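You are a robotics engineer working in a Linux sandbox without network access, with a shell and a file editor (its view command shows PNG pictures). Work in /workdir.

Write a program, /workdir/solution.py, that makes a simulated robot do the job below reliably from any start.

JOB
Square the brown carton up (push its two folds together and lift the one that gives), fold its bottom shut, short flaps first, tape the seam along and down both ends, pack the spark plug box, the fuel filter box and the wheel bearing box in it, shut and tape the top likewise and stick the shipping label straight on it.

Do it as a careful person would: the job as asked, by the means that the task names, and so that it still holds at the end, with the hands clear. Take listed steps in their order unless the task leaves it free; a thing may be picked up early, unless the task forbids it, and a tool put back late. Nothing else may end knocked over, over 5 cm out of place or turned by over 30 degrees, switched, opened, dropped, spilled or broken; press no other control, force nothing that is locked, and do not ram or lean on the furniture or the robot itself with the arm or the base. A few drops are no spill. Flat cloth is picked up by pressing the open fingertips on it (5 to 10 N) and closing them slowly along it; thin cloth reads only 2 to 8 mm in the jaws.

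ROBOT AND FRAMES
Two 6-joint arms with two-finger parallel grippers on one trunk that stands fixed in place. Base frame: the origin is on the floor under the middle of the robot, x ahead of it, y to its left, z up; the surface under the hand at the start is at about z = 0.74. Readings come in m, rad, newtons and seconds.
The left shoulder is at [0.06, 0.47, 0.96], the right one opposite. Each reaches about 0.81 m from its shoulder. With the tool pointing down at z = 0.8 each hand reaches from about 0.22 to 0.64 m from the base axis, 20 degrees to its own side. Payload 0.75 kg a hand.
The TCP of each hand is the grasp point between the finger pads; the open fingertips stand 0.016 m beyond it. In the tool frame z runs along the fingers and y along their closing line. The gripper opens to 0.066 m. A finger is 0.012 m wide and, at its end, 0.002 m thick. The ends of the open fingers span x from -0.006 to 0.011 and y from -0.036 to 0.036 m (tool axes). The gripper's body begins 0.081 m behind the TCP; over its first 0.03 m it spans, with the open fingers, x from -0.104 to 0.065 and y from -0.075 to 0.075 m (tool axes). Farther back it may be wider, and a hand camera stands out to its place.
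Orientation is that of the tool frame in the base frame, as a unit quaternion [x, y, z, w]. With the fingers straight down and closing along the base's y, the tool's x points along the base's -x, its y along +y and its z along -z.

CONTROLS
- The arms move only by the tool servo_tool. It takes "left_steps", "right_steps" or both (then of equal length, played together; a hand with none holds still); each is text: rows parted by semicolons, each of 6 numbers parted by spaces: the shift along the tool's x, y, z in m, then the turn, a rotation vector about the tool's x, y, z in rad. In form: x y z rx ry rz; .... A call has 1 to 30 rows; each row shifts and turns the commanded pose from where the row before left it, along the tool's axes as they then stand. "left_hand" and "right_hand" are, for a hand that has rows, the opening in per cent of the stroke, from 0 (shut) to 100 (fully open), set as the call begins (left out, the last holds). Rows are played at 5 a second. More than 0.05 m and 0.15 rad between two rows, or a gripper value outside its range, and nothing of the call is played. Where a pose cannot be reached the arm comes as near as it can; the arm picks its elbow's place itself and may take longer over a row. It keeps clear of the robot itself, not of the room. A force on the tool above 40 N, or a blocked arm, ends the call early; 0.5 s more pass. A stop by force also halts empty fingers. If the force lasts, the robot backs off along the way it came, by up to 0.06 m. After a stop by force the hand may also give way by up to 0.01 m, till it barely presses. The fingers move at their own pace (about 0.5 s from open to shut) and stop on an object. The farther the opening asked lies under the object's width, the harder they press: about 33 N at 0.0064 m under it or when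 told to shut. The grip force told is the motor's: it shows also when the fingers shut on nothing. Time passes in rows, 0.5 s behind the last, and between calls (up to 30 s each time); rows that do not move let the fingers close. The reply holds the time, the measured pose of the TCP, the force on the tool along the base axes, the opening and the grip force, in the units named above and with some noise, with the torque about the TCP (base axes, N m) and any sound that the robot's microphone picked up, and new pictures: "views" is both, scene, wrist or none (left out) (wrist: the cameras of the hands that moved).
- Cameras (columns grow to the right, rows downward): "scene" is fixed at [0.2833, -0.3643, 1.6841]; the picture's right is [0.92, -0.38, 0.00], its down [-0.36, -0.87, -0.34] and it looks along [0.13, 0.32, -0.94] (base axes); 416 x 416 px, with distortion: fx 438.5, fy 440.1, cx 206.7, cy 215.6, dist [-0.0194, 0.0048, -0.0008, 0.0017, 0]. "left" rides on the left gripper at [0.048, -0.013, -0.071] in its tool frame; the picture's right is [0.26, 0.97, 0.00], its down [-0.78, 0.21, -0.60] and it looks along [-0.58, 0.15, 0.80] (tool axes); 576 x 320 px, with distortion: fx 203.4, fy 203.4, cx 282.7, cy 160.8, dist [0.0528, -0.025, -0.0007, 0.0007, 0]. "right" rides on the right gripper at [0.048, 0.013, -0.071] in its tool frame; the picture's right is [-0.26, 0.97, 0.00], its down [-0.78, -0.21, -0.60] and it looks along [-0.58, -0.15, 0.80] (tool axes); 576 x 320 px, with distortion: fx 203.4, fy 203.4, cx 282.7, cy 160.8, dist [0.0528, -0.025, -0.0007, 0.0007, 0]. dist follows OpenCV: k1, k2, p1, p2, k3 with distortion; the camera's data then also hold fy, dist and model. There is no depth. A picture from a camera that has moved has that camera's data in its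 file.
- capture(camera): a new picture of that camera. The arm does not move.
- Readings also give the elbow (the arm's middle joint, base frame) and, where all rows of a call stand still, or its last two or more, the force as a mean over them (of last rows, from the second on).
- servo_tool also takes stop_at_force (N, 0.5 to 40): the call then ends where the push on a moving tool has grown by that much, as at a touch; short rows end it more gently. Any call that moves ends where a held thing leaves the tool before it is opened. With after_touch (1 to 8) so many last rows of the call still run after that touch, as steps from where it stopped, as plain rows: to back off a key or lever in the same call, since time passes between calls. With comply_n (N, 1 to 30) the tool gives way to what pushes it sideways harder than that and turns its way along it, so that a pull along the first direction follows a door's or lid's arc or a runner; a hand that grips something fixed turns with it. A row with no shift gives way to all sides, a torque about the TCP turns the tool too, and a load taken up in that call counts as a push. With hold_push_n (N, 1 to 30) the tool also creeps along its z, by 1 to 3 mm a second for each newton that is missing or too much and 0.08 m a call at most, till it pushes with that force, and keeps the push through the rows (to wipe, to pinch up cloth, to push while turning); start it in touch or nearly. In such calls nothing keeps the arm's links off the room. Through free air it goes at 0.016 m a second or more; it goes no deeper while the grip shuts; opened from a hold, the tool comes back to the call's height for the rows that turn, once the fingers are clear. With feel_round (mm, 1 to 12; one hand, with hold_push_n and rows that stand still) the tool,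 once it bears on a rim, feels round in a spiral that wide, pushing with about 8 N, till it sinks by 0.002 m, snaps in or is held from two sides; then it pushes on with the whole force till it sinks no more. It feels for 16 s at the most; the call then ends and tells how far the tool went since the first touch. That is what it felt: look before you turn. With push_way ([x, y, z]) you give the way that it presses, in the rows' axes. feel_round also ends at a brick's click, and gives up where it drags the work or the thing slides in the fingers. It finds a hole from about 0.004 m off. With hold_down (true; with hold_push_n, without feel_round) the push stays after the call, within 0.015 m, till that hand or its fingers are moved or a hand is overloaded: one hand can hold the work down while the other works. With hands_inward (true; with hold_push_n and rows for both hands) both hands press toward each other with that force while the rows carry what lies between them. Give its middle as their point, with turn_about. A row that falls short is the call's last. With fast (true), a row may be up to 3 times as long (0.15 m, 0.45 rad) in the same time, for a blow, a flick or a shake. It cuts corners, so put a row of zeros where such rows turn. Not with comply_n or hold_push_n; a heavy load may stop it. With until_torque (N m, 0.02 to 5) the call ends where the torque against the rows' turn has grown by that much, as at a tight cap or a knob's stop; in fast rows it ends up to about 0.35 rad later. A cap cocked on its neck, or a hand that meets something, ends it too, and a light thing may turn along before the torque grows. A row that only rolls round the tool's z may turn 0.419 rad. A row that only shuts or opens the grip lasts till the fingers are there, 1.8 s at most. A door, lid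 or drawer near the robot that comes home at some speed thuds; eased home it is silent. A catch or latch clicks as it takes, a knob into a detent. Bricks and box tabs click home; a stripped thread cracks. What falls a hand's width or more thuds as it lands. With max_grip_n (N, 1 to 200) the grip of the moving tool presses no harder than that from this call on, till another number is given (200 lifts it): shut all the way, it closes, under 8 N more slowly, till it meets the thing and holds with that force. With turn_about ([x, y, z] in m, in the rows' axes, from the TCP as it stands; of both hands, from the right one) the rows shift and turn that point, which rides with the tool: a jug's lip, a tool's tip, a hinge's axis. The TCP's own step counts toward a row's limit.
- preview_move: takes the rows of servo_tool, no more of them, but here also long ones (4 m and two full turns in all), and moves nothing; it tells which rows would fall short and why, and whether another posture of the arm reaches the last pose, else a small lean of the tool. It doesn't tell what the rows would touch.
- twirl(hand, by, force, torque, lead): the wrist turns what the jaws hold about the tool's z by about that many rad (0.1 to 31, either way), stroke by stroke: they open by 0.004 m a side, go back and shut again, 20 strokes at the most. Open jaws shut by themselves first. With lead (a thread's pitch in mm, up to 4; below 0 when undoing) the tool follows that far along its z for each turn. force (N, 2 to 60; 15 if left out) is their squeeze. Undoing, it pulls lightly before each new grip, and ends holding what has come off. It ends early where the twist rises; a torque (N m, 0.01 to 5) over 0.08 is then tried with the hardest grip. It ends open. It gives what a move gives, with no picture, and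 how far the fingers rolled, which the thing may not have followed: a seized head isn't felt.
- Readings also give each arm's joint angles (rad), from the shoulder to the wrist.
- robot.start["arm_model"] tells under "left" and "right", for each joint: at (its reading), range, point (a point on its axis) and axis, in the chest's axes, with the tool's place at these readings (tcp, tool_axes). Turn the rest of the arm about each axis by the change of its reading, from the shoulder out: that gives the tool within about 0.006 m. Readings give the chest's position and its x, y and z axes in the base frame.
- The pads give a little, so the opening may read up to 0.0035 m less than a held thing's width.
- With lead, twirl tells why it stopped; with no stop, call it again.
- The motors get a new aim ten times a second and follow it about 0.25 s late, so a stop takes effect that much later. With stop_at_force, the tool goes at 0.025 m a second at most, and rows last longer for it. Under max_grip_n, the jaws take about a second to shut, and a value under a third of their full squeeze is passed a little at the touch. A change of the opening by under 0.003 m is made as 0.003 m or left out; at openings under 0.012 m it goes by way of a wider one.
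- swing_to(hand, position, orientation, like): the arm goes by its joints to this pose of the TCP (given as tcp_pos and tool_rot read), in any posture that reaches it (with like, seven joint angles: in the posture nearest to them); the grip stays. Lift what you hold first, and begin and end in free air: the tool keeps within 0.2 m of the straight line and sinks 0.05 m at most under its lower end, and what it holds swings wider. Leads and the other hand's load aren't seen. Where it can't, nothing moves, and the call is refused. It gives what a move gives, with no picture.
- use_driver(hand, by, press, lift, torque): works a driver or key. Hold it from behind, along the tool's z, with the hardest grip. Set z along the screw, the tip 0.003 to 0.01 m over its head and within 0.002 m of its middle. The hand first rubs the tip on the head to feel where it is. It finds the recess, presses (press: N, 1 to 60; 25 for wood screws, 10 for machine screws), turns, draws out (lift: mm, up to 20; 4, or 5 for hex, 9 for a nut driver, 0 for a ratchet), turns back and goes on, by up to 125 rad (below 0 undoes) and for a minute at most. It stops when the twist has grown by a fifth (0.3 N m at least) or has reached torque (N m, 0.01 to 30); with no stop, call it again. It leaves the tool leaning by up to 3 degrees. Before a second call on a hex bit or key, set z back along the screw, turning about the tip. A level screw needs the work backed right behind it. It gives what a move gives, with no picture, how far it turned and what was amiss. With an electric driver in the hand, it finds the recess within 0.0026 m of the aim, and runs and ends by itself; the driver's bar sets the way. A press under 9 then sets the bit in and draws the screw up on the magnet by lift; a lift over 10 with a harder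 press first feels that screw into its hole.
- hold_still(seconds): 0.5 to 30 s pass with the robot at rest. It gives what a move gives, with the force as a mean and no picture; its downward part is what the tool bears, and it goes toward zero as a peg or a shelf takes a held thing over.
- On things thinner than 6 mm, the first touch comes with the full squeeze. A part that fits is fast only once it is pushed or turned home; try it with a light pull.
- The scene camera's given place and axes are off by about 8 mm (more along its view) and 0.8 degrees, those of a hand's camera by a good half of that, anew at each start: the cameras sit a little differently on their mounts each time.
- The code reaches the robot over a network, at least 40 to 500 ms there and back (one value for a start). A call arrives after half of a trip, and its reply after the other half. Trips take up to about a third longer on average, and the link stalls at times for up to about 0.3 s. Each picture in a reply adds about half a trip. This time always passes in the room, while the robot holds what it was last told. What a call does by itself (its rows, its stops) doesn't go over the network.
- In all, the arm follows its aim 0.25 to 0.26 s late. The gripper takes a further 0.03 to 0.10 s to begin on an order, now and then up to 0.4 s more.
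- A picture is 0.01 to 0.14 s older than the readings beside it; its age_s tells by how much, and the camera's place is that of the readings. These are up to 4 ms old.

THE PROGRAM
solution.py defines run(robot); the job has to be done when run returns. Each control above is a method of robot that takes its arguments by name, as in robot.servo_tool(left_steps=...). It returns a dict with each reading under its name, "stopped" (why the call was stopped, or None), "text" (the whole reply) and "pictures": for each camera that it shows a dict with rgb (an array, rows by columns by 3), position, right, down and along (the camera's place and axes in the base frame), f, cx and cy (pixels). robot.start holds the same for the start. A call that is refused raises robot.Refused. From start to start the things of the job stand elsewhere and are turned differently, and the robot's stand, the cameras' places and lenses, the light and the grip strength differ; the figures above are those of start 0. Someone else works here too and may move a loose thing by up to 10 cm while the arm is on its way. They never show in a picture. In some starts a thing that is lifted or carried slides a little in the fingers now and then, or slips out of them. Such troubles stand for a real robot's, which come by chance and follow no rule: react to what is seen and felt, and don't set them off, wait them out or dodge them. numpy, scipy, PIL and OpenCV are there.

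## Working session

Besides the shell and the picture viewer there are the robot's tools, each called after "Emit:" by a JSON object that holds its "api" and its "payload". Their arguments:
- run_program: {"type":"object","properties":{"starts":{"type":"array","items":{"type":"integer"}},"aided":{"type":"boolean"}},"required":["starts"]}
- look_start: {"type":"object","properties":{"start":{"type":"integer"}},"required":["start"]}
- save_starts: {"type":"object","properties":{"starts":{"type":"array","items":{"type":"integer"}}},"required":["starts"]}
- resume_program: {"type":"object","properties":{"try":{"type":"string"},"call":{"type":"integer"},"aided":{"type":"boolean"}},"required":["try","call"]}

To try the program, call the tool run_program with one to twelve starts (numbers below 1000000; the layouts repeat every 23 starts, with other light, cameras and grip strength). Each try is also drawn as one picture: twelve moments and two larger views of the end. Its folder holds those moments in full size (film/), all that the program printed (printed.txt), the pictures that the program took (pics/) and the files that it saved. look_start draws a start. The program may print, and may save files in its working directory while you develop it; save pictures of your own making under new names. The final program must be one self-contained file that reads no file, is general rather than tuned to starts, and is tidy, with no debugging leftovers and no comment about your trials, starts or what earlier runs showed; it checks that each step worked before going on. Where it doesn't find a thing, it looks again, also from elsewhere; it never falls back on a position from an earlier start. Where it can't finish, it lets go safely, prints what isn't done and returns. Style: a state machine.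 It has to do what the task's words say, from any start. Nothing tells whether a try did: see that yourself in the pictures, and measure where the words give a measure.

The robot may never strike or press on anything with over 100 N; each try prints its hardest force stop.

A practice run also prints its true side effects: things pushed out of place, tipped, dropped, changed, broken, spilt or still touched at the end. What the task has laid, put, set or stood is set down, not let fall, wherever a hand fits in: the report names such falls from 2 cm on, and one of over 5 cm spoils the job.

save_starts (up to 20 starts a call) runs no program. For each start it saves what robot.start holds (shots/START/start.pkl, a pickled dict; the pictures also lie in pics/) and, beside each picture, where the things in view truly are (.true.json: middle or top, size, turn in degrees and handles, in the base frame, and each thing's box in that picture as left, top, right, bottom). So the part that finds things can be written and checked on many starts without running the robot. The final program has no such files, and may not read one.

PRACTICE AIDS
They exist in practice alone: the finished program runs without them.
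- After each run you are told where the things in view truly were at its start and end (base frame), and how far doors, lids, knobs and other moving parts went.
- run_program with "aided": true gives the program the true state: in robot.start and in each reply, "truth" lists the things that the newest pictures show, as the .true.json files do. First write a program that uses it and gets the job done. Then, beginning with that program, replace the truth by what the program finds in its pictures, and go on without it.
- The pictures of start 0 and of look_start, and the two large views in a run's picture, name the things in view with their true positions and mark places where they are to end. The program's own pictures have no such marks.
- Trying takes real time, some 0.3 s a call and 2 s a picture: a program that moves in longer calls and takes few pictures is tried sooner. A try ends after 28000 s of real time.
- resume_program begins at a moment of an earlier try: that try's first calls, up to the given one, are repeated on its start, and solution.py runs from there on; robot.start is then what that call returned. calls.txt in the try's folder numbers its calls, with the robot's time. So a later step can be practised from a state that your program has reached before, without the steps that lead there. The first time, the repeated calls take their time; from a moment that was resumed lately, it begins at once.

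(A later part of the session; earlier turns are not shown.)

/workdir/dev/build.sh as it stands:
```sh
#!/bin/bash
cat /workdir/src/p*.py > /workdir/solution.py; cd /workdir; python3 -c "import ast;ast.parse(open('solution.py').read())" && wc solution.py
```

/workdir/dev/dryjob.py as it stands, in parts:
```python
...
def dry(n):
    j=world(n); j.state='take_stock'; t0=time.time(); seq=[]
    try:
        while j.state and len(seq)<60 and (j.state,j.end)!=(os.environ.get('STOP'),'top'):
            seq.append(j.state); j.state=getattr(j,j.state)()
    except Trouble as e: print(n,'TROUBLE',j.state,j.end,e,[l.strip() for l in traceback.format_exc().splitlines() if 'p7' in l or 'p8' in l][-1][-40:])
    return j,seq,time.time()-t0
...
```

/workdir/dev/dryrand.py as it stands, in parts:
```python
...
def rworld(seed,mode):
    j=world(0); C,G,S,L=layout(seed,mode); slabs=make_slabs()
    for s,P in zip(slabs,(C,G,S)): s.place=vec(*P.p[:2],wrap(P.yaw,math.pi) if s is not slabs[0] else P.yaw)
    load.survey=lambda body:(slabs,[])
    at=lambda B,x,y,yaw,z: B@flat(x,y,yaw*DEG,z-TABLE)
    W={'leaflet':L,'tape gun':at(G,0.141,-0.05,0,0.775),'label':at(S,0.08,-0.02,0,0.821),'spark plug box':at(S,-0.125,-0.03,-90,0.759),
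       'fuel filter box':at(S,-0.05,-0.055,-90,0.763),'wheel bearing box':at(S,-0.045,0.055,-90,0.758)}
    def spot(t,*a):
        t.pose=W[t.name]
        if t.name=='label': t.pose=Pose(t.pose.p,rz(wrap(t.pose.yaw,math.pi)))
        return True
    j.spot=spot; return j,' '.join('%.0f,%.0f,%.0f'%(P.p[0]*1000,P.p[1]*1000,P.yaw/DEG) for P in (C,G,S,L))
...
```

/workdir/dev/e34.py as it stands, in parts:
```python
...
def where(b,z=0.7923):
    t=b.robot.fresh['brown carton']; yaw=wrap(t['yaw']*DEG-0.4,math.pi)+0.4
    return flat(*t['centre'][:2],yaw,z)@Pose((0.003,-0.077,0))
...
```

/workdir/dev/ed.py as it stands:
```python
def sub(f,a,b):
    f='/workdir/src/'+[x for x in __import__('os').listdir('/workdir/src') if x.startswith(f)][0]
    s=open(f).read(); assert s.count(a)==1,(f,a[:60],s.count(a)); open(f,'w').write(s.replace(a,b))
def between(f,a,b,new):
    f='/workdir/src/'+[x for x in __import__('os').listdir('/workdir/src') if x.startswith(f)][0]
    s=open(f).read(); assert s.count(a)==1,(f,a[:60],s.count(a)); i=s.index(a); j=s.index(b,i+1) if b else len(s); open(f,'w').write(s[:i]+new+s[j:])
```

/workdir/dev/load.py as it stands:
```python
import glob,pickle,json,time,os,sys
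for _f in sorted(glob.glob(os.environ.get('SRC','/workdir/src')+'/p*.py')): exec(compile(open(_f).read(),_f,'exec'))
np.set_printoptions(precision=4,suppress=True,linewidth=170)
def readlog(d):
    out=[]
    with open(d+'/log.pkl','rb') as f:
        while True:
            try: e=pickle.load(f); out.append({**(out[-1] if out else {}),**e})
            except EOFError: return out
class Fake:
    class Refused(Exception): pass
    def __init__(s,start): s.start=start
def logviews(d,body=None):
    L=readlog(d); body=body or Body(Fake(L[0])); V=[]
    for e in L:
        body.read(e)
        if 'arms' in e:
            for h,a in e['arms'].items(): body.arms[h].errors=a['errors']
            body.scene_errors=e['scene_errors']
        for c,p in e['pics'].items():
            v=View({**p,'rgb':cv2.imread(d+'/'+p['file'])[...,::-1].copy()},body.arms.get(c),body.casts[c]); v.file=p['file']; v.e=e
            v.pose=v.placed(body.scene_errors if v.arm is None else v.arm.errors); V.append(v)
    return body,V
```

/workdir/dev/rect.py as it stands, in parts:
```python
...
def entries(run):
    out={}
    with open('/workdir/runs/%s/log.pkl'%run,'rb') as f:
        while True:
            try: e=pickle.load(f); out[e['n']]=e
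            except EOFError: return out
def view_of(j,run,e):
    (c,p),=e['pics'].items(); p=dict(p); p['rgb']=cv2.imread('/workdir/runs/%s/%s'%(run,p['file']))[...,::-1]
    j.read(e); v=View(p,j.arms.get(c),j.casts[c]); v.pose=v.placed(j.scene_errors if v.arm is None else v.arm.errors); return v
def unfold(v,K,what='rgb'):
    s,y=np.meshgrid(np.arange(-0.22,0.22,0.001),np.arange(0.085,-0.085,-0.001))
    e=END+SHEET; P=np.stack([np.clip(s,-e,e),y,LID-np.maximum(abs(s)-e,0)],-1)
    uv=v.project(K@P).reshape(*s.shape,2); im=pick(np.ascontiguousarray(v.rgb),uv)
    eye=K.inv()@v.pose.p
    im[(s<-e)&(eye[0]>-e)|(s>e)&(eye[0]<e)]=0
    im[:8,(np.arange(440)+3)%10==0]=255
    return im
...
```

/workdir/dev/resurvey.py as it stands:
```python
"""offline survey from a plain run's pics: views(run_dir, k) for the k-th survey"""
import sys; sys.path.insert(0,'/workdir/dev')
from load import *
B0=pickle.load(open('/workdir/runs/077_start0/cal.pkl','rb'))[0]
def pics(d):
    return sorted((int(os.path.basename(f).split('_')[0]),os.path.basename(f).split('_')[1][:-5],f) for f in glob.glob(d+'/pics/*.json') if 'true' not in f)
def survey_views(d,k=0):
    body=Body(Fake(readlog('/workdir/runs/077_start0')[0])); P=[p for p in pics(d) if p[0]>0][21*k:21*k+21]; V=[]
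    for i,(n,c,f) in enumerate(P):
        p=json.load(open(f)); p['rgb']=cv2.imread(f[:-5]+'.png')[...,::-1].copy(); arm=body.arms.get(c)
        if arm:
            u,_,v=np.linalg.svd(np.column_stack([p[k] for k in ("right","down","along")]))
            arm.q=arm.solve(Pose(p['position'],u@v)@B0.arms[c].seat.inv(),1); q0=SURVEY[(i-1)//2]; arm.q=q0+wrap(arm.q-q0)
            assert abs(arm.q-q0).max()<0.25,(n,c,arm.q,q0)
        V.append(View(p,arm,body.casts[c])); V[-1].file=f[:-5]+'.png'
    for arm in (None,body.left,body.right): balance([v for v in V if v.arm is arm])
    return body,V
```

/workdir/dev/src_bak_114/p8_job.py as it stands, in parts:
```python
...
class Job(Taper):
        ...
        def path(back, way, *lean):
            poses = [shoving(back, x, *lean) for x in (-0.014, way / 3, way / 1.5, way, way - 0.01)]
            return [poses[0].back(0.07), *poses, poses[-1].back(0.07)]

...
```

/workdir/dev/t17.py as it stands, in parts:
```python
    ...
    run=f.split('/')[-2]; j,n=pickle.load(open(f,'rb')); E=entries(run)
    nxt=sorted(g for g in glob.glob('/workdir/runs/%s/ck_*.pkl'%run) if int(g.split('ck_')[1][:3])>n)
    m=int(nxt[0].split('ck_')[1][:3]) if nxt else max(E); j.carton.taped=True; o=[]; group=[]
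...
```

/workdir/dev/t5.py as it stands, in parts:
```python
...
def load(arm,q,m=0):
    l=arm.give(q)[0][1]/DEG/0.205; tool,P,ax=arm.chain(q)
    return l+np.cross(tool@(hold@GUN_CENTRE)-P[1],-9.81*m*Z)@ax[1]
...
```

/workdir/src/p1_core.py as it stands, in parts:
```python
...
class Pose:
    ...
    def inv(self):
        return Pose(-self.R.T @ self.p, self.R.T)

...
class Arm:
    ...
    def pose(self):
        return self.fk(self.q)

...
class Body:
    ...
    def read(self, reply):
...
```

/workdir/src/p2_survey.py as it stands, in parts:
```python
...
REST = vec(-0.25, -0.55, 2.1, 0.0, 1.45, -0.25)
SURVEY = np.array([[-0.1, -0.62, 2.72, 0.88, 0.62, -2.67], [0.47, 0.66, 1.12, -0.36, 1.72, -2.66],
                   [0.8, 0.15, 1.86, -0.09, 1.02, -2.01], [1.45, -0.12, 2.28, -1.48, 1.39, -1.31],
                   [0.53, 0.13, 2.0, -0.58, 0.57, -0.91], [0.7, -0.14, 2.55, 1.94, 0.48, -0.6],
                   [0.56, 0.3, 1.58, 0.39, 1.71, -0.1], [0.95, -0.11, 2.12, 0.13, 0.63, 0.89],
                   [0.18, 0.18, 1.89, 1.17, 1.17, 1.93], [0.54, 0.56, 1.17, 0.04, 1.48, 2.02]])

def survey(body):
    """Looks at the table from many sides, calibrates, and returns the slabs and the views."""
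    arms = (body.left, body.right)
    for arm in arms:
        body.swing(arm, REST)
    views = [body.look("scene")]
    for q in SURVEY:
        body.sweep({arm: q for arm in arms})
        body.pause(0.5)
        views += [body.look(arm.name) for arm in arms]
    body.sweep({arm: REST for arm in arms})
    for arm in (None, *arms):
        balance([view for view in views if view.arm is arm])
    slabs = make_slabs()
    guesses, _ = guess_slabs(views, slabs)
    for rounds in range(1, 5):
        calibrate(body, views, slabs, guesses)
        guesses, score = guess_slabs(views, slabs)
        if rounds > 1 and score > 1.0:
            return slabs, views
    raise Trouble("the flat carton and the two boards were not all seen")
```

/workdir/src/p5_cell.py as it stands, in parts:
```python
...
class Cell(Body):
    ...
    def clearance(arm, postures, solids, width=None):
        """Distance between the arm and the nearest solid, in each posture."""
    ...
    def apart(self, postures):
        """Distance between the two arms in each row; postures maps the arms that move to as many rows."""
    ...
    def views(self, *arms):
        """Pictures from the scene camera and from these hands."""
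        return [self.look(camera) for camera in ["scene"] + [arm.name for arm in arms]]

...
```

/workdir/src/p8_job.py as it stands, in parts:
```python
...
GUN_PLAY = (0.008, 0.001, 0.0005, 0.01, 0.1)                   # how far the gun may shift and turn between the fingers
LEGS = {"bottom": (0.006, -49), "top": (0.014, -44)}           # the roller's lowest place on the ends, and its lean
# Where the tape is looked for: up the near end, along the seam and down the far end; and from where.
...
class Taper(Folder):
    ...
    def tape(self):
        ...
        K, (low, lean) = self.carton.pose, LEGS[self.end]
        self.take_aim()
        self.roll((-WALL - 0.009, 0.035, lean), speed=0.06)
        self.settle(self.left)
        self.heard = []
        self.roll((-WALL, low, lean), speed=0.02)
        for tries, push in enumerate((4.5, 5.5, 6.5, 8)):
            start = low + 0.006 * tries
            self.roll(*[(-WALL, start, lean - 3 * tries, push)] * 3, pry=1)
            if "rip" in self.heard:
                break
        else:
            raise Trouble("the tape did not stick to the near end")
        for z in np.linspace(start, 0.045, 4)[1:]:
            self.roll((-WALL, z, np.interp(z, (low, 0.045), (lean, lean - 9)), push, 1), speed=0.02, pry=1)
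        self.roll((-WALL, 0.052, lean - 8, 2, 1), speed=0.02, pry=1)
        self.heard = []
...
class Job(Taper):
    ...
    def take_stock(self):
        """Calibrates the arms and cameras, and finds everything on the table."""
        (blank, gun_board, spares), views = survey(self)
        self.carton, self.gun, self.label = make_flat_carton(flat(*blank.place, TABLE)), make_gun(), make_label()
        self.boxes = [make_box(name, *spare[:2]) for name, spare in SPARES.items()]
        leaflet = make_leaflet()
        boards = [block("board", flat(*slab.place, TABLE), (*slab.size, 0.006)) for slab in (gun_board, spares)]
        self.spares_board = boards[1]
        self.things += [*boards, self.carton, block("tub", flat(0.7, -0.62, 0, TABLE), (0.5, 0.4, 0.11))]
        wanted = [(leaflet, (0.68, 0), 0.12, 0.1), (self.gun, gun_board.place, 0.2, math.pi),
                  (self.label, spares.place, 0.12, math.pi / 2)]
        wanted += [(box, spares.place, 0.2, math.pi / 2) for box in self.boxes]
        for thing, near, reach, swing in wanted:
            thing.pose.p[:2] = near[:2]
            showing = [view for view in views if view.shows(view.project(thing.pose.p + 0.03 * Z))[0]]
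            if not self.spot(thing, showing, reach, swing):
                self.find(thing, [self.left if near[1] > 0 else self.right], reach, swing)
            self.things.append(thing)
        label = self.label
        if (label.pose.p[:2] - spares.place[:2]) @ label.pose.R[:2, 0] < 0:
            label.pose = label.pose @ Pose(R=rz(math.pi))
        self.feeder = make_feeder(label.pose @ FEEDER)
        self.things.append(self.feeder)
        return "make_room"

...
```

View /workdir/v/b.png

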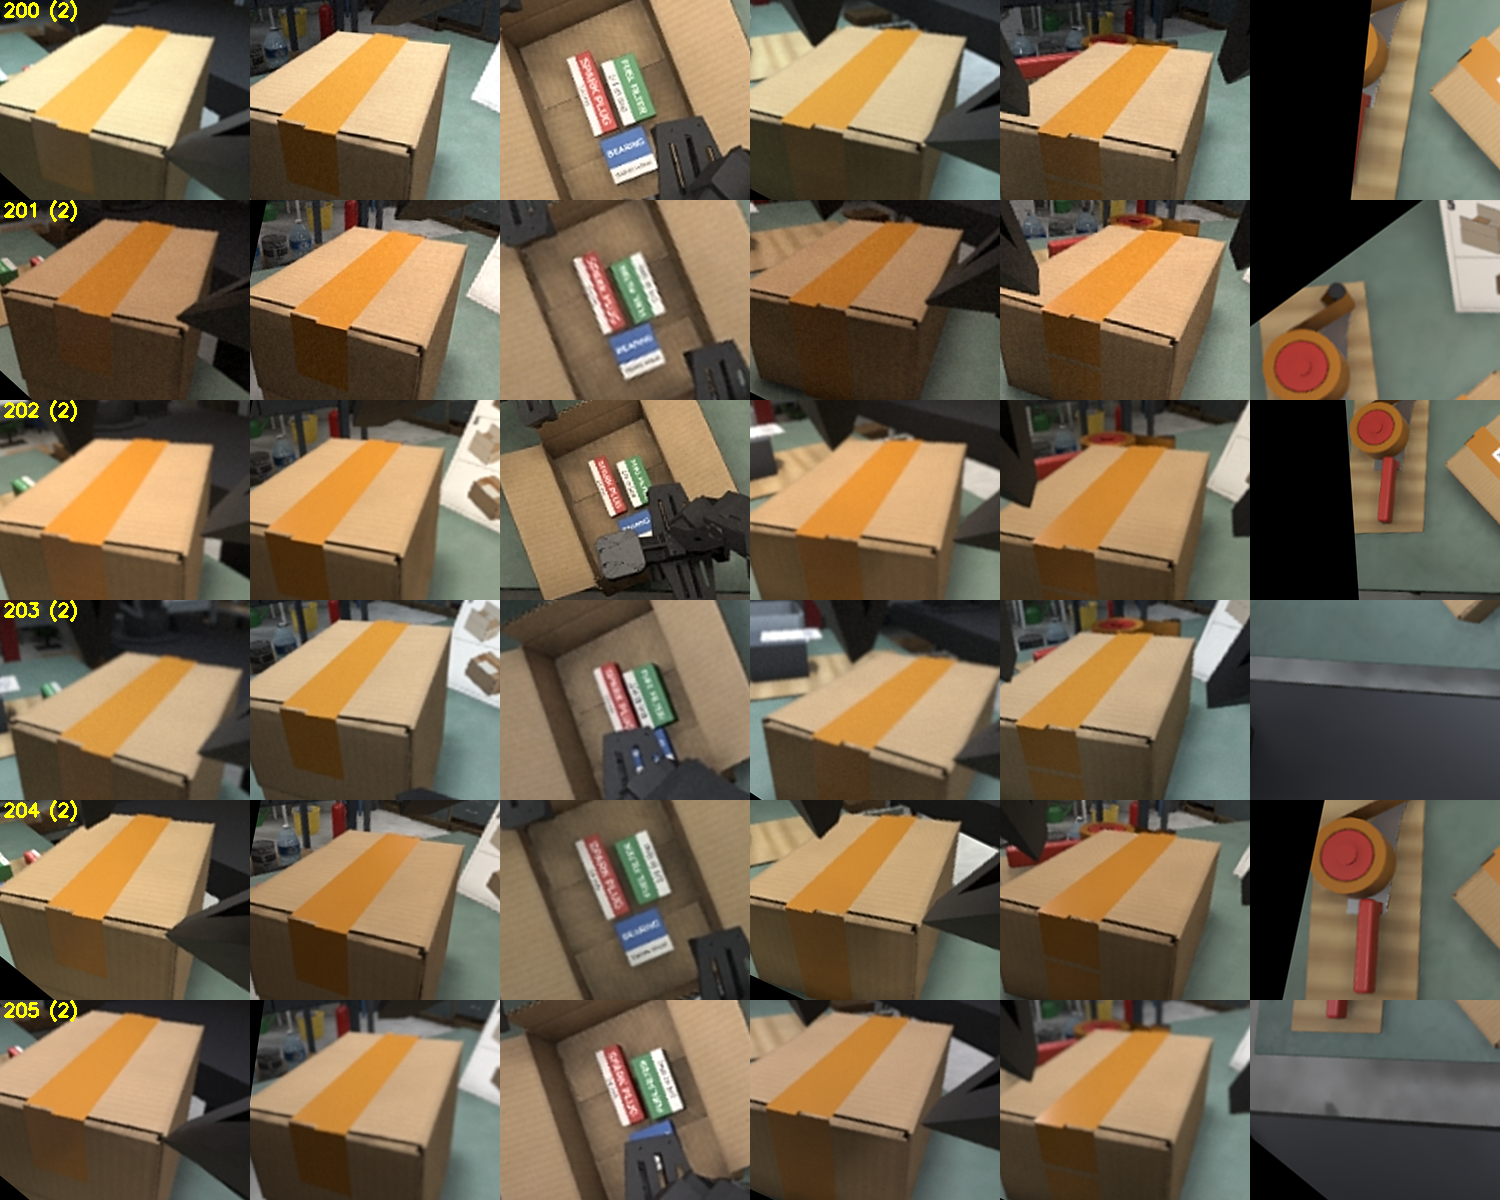

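View /workdir/v/a.png

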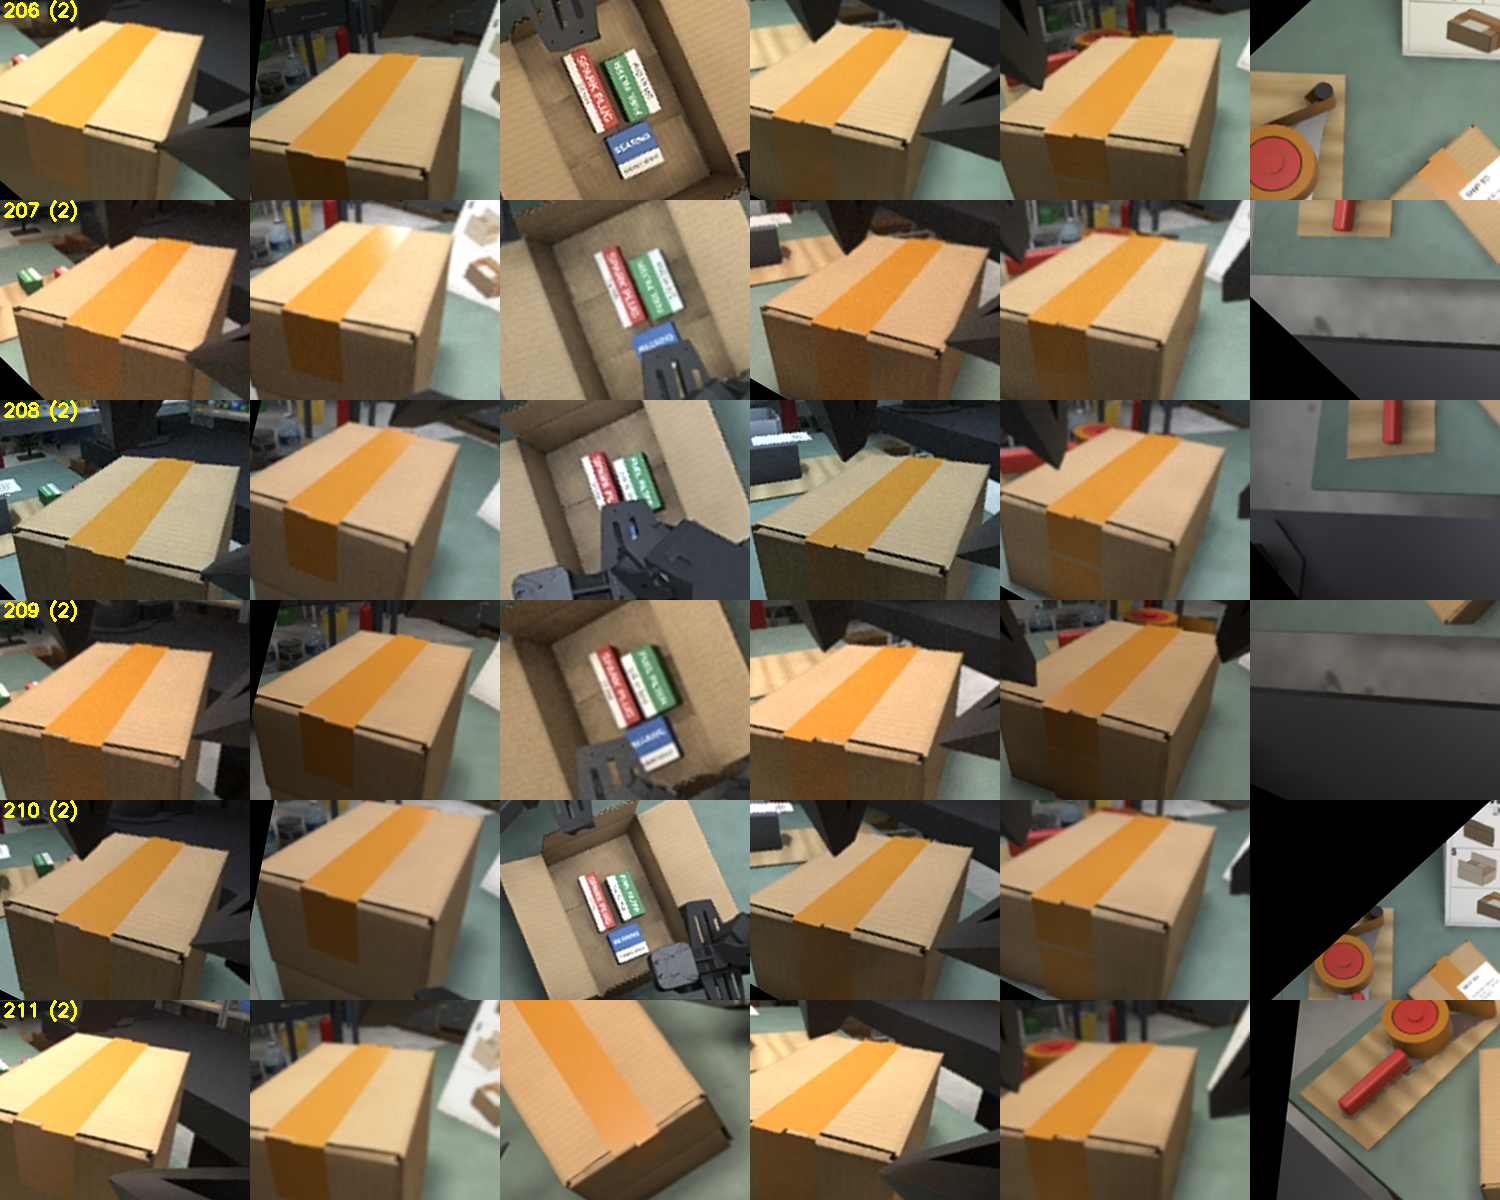

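```bash
cd /workdir/dev; python3 - <<'E'
import cv2,glob
print(cv2.imread(sorted(glob.glob('/workdir/runs/127_start200/film/*.png'))[-1]).shape)
E
sed -n 60,90p dryjob.py; cat rect.py
```

```text
(400, 640, 3)
    j.spot=spot; return j
def dry(n):
    j=world(n); j.state='take_stock'; t0=time.time(); seq=[]
    try:
        while j.state and len(seq)<60 and (j.state,j.end)!=(os.environ.get('STOP'),'top'):
            seq.append(j.state); j.state=getattr(j,j.state)()
    except Trouble as e: print(n,'TROUBLE',j.state,j.end,e,[l.strip() for l in traceback.format_exc().splitlines() if 'p7' in l or 'p8' in l][-1][-40:])
    return j,seq,time.time()-t0
if __name__=='__main__':
    A={}
    for n in map(int,sys.argv[1:]):
        j,seq,t=dry(n); print('%d: t%.0f p%d d%d nip%s'%(n,j.t,j.pics,seq.count('make_room')-1,j.nip),end='; ')
        for k,d in j.audit.items():
            if d<A.get(k,(1,))[0] and not (k[2] in ('carton','tape gu','tape gun','label') and abs(d)<0.0025 and k[0][:4] in ('spla','fold','tape','retu','stic','fetc')): A[k]=(d,'%d%s'%(n,'@%d'%j.where[k][2] if k in j.where else ''))
    o={}; print()
    for (s,a,t),(d,n) in A.items(): o.setdefault(s,[]).append('%s:%s %.0f(%s)'%(a,t[:7],d*1000,n))
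    for s in o: print(s,'; '.join(o[s]))
"""rect.py RUN_startN ckfile call... : rectified near wall | top | far wall per picture -> v/a.png"""
import sys; sys.path.insert(0,'/workdir/dev')
from devjob import *
def entries(run):
    out={}
    with open('/workdir/runs/%s/log.pkl'%run,'rb') as f:
        while True:
            try: e=pickle.load(f); out[e['n']]=e
            except EOFError: return out
def view_of(j,run,e):
    (c,p),=e['pics'].items(); p=dict(p); p['rgb']=cv2.imread('/workdir/runs/%s/%s'%(run,p['file']))[...,::-1]
    j.read(e); v=View(p,j.arms.get(c),j.casts[c]); v.pose=v.placed(j.scene_errors if v.arm is None else v.arm.errors); return v
def unfold(v,K,what='rgb'):
    s,y=np.meshgrid(np.arange(-0.22,0.22,0.001),np.arange(0.085,-0.085,-0.001))
    e=END+SHEET; P=np.stack([np.clip(s,-e,e),y,LID-np.maximum(abs(s)-e,0)],-1)
    uv=v.project(K@P).reshape(*s.shape,2); im=pick(np.ascontiguousarray(v.rgb),uv)
    eye=K.inv()@v.pose.p
    im[(s<-e)&(eye[0]>-e)|(s>e)&(eye[0]<e)]=0
    im[:8,(np.arange(440)+3)%10==0]=255
    return im
if __name__=='__main__':
    run=sys.argv[1]; j,n=pickle.load(open(glob.glob('/workdir/runs/%s/ck_%s*'%(run,sys.argv[2]))[0],'rb')); E=entries(run)
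    ims=[unfold(view_of(j,run,E[int(c)]),j.carton.pose) for c in sys.argv[3:]]
    cv2.imwrite('/workdir/v/a.png',cv2.resize(np.vstack(ims)[...,::-1],None,fx=1.6,fy=1.6))
```

```bash
cd /workdir/dev; cat > /tmp/t4.py <<'E'
import sys; sys.path.insert(0,'/workdir/dev')
from dryjob import *
for legs in ((0.014,-44),(0.007,-44),(0.007,-42),(0.007,-40)):
    LEGS['top']=legs
    for n in (0,4):
        j,seq,t=dry(n)
        print(legs,n,'; '.join('%s:%s %.0f@%s'%(k[1],k[2],d*1000,j.where[k][2] if k in j.where else '') for k,d in j.audit.items() if k[0]=='tapet'))
E
python3 /tmp/t4.py; grep -n "LEGS\[" ../src/p8_job.py; ls ../runs | grep "^126" | tr '\n' ' '; ls ../runs/126_start141 | tr '\n' ' '
```

```text
(0.014, -44) 0 l:carton -2@124; l:stand 16@92; :apart 14@105; r:carton 0@110; r:bend 37@
(0.014, -44) 4 l:carton -2@124; l:stand 16@92; :apart 14@105; r:carton 0@112
(0.007, -44) 0 l:carton -2@124; l:stand 9@92; :apart 14@105; r:carton 0@110; r:bend 37@
(0.007, -44) 4 l:carton -2@124; l:stand 9@92; :apart 14@105; r:carton 0@112
(0.007, -42) 0 l:carton -2@124; l:stand 15@92; :apart 14@105; r:carton 0@110; r:bend 37@
(0.007, -42) 4 l:carton -2@124; l:stand 15@92; :apart 14@105; r:carton 0@112
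(0.007, -40) 0 l:carton -2@124; l:stand 22@92; :apart 14@105; r:carton 0@110; r:bend 37@
(0.007, -40) 4 l:carton -2@124; l:stand 22@92; :apart 14@105; r:carton 0@112
84:        K, (low, lean) = self.carton.pose, LEGS[self.end]
126_start102 126_start109 126_start119 126_start135 126_start141 126_start143 126_start153 126_start157 126_start26 126_start28 126_start74 126_start94 calls.txt ck_044_make_room.pkl ck_044_square.pkl ck_073_find_carton.pkl ck_078_make_room.pkl ck_078_square.pkl ck_103_stand_up.pkl ck_123_place.pkl ck_123_splay.pkl ck_139_fold_short.pkl ck_139_place.pkl ck_157_fold_long.pkl ck_177_fetch_gun.pkl ck_190_tape.pkl ck_229_return_gun.pkl ck_239_check_seam.pkl ck_244_lay_down.pkl ck_266_stand_up.pkl ck_266_turn_to_top.pkl ck_288_place.pkl ck_288_splay.pkl ck_307_fetch_box.pkl ck_307_place.pkl ck_321_pack.pkl ck_339_fetch_box.pkl ck_339_place.pkl ck_362_pack.pkl ck_376_fetch_box.pkl ck_376_place.pkl ck_389_pack.pkl ck_407_fold_short.pkl ck_407_place.pkl ck_425_fold_long.pkl ck_445_place.pkl ck_464_fold_long.pkl ck_464_place.pkl ck_483_fetch_gun.pkl ck_496_tape.pkl ck_536_return_gun.pkl ck_548_check_seam.pkl ck_553_fetch_label.pkl ck_570_stick_label.pkl ck_585_press_label.pkl ck_619_finish.pkl ck_index.txt film film.png log.pkl log.txt p0000_left.png p0000_right.png p0000_scene.png p0003_scene.png p0006_left.png p0007_right.png p0010_left.png p0011_right.png p0014_left.png p0015_right.png p0018_left.png p0019_right.png p0022_left.png p0023_right.png p0026_left.png p0027_right.png p0030_left.png p0031_right.png p0034_left.png p0035_right.png p0038_left.png p0039_right.png p0042_left.png p0043_right.png p0051_scene.png p0052_left.png p0053_right.png p0065_scene.png p0066_left.png p0067_right.png p0075_scene.png p0076_left.png p0077_right.png p0083_scene.png p0084_left.png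 p0085_right.png p0100_scene.png p0101_left.png p0102_right.png p0108_scene.png p0109_left.png p0110_right.png p0120_scene.png p0121_left.png p0122_right.png p0127_scene.png p0128_left.png p0129_right.png p0136_scene.png p0137_left.png p0138_right.png p0143_scene.png p0144_left.png p0145_right.png p0154_scene.png p0155_left.png p0156_right.png p0162_scene.png p0163_left.png p0164_right.png p0175_scene.png p0176_left.png p0179_scene.png p0180_left.png p0183_scene.png p0184_left.png p0188_left.png p0193_left.png p0194_scene.png p0231_left.png p0241_scene.png p0242_left.png p0243_right.png p0251_scene.png p0252_left.png p0253_right.png p0263_scene.png p0264_left.png p0265_right.png p0273_scene.png p0274_left.png p0275_right.png p0285_scene.png p0286_left.png p0287_right.png p0292_scene.png p0293_left.png p0294_right.png p0304_scene.png p0305_left.png p0306_right.png p0309_scene.png p0310_right.png p0313_scene.png p0314_right.png p0327_scene.png p0328_right.png p0329_left.png p0330_right.png p0336_scene.png p0337_left.png p0338_right.png p0341_scene.png p0342_right.png p0348_scene.png p0349_right.png p0351_scene.png p0352_right.png p0355_scene.png p0356_right.png p0365_scene.png p0366_right.png p0367_left.png p0368_right.png p0373_scene.png p0374_left.png p0375_right.png p0378_scene.png p0379_right.png p0382_scene.png p0383_right.png p0395_scene.png p0396_right.png p0397_left.png p0398_right.png p0404_scene.png p0405_left.png p0406_right.png p0411_scene.png p0412_left.png p0413_right.png p0422_scene.png p0423_left.png p0424_right.png p0430_scene.png p0431_left.png p0432_right.png p0442_scene.png p0443_left.png p0444_right.png p0450_scene.png p0451_left.png p0452_right.png p0461_scene.png p0462_left.png p0463_right.png p0471_scene.png p0472_left.png p0473_right.png p0481_scene.png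 p0482_left.png p0485_scene.png p0486_left.png p0489_scene.png p0490_left.png p0494_left.png p0499_left.png p0500_scene.png p0538_left.png p0550_scene.png p0551_left.png p0552_right.png p0555_scene.png p0556_right.png p0560_scene.png p0561_right.png p0569_scene.png p0573_scene.png p0574_left.png p0587_scene.png p0588_left.png p0617_scene.png p0618_left.png pics printed.txt solution.py 
```

```bash
cd /workdir/dev; cat > legs.py <<'E'
"""legs.py RUN [end] [starts]: unfolded end walls after taping + roller height at the near wall"""
from rect import *
end=sys.argv[2] if len(sys.argv)>2 else 'top'; ims=[]
for d in sorted(glob.glob('/workdir/runs/%s_start*'%sys.argv[1])):
    run=os.path.basename(d); E=entries(run)
    cks=[(f,*pickle.load(open(f,'rb'))) for f in sorted(glob.glob(d+'/ck_*.pkl')) if 'return_gun' in f or 'fetch_label' in f or 'lay_down' in f]
    rg=[c for c in cks if 'return_gun' in c[0] and c[1].end==end]; after=[c for c in cks if 'return_gun' not in c[0] and c[1].end==end]
    if not rg or not after: continue
    _,j,n=rg[-1]; K=j.carton.pose; tr=[]; last={}
    for m in sorted(E):
        last={**last,**E[m]}
        if n-48<m<=n and not E[m].get('pics'):
            j.read(last); G=K.inv()@j.left.pose@j.gun_hold
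            if G.p[0]<-0.11 and G.p[2]<0.03: tr.append('%d:%.1f,%.1f w%.1f%s'%(m,G.p[0]*1000,G.p[2]*1000,j.left.width*1000,''.join(' '+l[6:].strip() for l in E[m].get('text','').splitlines() if l.startswith('heard'))))
    print(run,' | '.join(tr))
    _,j,n=after[-1]; last={}; V=[]
    for m in sorted(E):
        last={**last,**E[m]}
        if n-3<m<=n and E[m].get('pics') and 'scene' not in E[m]['pics']: V.append(unfold(view_of(j,run,last),j.carton.pose))
    far,near=V[-2:]; im=np.hstack([near[30:140,:130],far[30:140,-130:]]).astype(float); im=np.clip(im*150/np.percentile(im[:,:100,0],70),0,255).astype(np.uint8).copy()
    for x in (107-20,107-40,107-60,153+20,153+40,153+60): im[:8,x]=255
    cv2.putText(im,run[9:],(3,20),0,0.5,(255,255,0),1); ims.append(im)
while len(ims)%3: ims.append(0*ims[0])
cv2.imwrite('/workdir/v/a.png',cv2.resize(np.vstack([np.hstack(ims[i:i+3]) for i in range(0,len(ims),3)])[...,::-1],None,fx=1.5,fy=1.5))
E
python3 legs.py 126 bottom; cp ../v/a.png ../v/b.png; python3 legs.py 126 top; python3 - <<'E'
import cv2,numpy as np
cv2.imwrite('/workdir/v/a.png',np.vstack([cv2.imread('/workdir/v/b.png'),cv2.imread('/workdir/v/a.png')]))
E
```

```text
126_start102 227:-125.0,4.9 w21.6 | 228:-123.4,6.6 w21.6 rip | 229:-123.4,23.2 w21.6 rip
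126_start109 223:-124.9,7.2 w21.8 | 224:-123.4,8.9 w21.8 rip | 225:-122.1,25.4 w22.0 rip
126_start119 205:-124.5,6.6 w21.6 | 206:-123.0,7.4 w21.6 rip | 207:-121.7,23.9 w21.8 rip
126_start135 176:-126.7,7.4 w21.8 | 177:-122.9,8.7 w21.8 rip | 178:-122.1,25.5 w21.8 rip
126_start141 198:-125.7,9.9 w21.6 | 199:-123.2,12.2 w21.6 rip | 200:-121.6,27.4 w21.8 rip
126_start143 183:-125.9,5.9 w21.8 | 184:-122.6,8.1 w21.8 rip | 185:-120.5,25.3 w22.4 rip
126_start153 235:-125.2,4.3 w21.6 | 236:-123.2,7.9 w22.0 rip | 237:-119.1,27.9 w22.7
126_start157 206:-124.5,5.5 w21.8 | 207:-122.2,8.1 w21.8 rip | 208:-118.9,25.2 w22.8
126_start26 172:-125.5,7.7 w21.8 | 173:-123.9,11.4 w21.8 rip | 174:-121.4,25.9 w21.9 rip
126_start28 177:-127.0,9.0 w21.8 | 178:-123.2,12.2 w22.2 rip
126_start74 180:-125.2,8.5 w21.7 | 181:-122.6,12.0 w22.0 rip
126_start94 180:-126.0,8.4 w21.6 | 181:-123.8,11.7 w21.8 rip | 182:-119.3,28.3 w22.7 rip
126_start102 515:-124.8,14.1 w21.6 | 516:-122.9,15.7 w21.6 rip | 517:-122.3,29.2 w21.9
126_start109 559:-125.6,12.8 w21.8 | 560:-123.0,15.9 w21.8 rip | 561:-120.9,29.6 w22.0
126_start119 567:-125.7,13.7 w21.6 | 568:-122.2,15.2 w21.8 rip
126_start135 497:-125.1,11.7 w21.8 | 498:-119.9,14.1 w22.2 rip
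126_start141 505:-125.3,16.7 w21.6 | 506:-122.1,18.6 w21.8 rip
126_start143 488:-126.8,14.5 w21.8 | 489:-122.3,19.1 w22.1 rip
126_start153 547:-125.2,13.8 w21.6 | 548:-121.7,18.8 w22.0 rip
126_start157 514:-124.6,12.4 w21.8 | 515:-117.3,18.4 w22.4 rip
126_start26 476:-124.3,13.9 w21.8 | 477:-121.1,17.9 w21.8 rip
126_start74 481:-126.4,14.0 w21.7 | 482:-120.2,17.6 w22.0 rip
126_start94 472:-127.5,14.6 w21.6 | 473:-124.4,17.1 w21.8 rip
```

View /workdir/v/a.png

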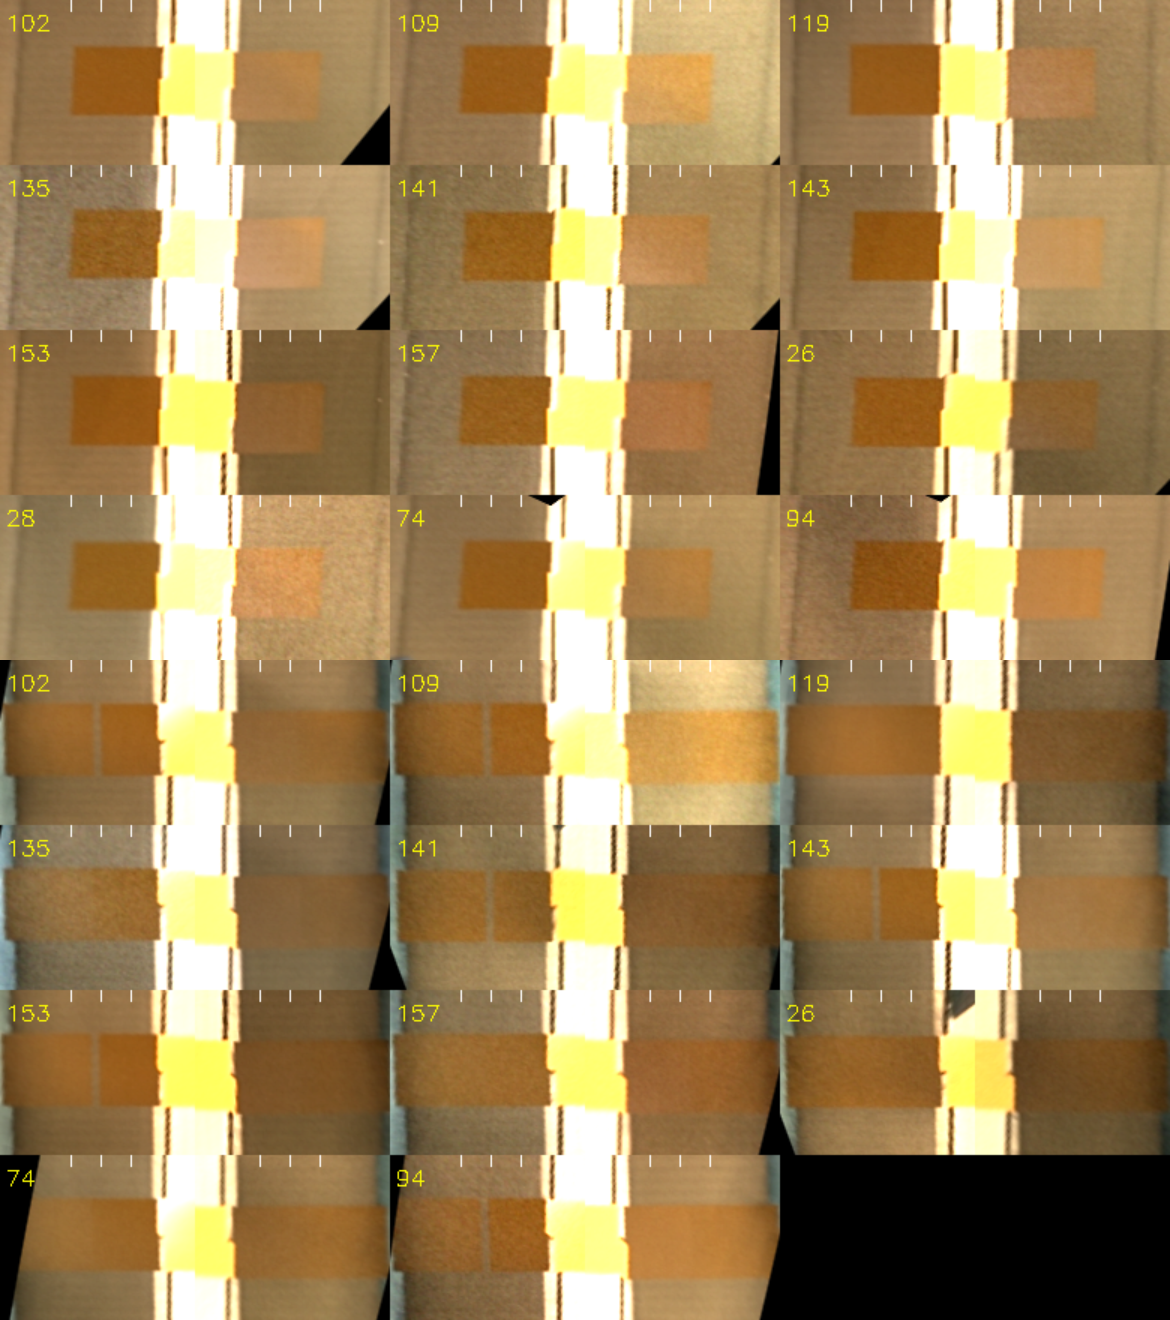

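```bash
cd /workdir/dev; PYTHONPATH=/workdir/dev python3 - <<'E'
from ed import *
sub('p8','"top": (0.014, -44)}','"top": (0.008, -43)}')
sub('p8','lean - 3 * tries, push','lean - 2 * tries, push')
sub('p2','''def survey(body):
    """Looks at the table from many sides, calibrates, and returns the slabs and the views."""
''','''def survey(body, aside):
    """Looks at the table from many sides, calibrates, and returns the slabs and the views.

    For other views, the arms may be swung outward by an angle.
    """
''')
sub('p2','''    for q in SURVEY:
''','''    for q in SURVEY - (aside, 0, 0, 0, 0, 0):
''')
sub('p8','survey(self)','survey(self, 0.05 * self.attempt)')
E
sed -i 's/lambda body:(/lambda body,aside:(/' dryjob.py dryrand.py; grep -n "survey" devjob.py; cat > /tmp/t5.py <<'E'
import sys; sys.path.insert(0,'/workdir/dev')
from dryrand import *
for aside in (0,0.05,0.1,0.15):
    worst={}
    for n in range(12):
        j,_=rworld(n,'n'); j.take_stock()
        Q=[REST,*(SURVEY-(aside,0,0,0,0,0)),REST]; Q=np.vstack([np.linspace(a,b,10) for a,b in zip(Q,Q[1:])])
        for a in j.both:
            a.errors=np.zeros(18)
            for t in j.things: worst[t.name]=min(worst.get(t.name,1),j.clearance(a,Q,t.solids).min())
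    print(aside,{k:round(v*1000) for k,v in worst.items() if v<0.1},round(j.apart({a:Q for a in j.both}).min()*1000))
E
python3 /tmp/t5.py; python3 dryjob.py 0 4 | grep "^tape"
```

```text
0 {'stand': 89, 'shoulder': 54, 'tub': 85, 'tape gun': 79, 'label': 57, 'fuel filter box': 99, 'wheel bearing box': 99, 'feeder': 48} 100
0.05 {'stand': 95, 'shoulder': 53, 'tub': 79, 'tape gun': 78, 'label': 55, 'fuel filter box': 94, 'wheel bearing box': 99, 'feeder': 46} 100
0.1 {'shoulder': 53, 'tub': 74, 'tape gun': 75, 'label': 55, 'spark plug box': 100, 'fuel filter box': 92, 'wheel bearing box': 99, 'feeder': 46} 100
0.15 {'shoulder': 52, 'tub': 63, 'tape gun': 71, 'label': 51, 'spark plug box': 98, 'fuel filter box': 94, 'wheel bearing box': 99, 'feeder': 42} 100
tapeb l:q4 10(4); :apart 14(0@105); l:stand 9(4@89)
tapet l:stand 13(0@92); :apart 14(4@105); r:bend 37(0)
```

```bash
cd /workdir; dev/build.sh; awk 'length>120' solution.py | wc -l
```

```text
  2368  14806 117372 solution.py
0
```

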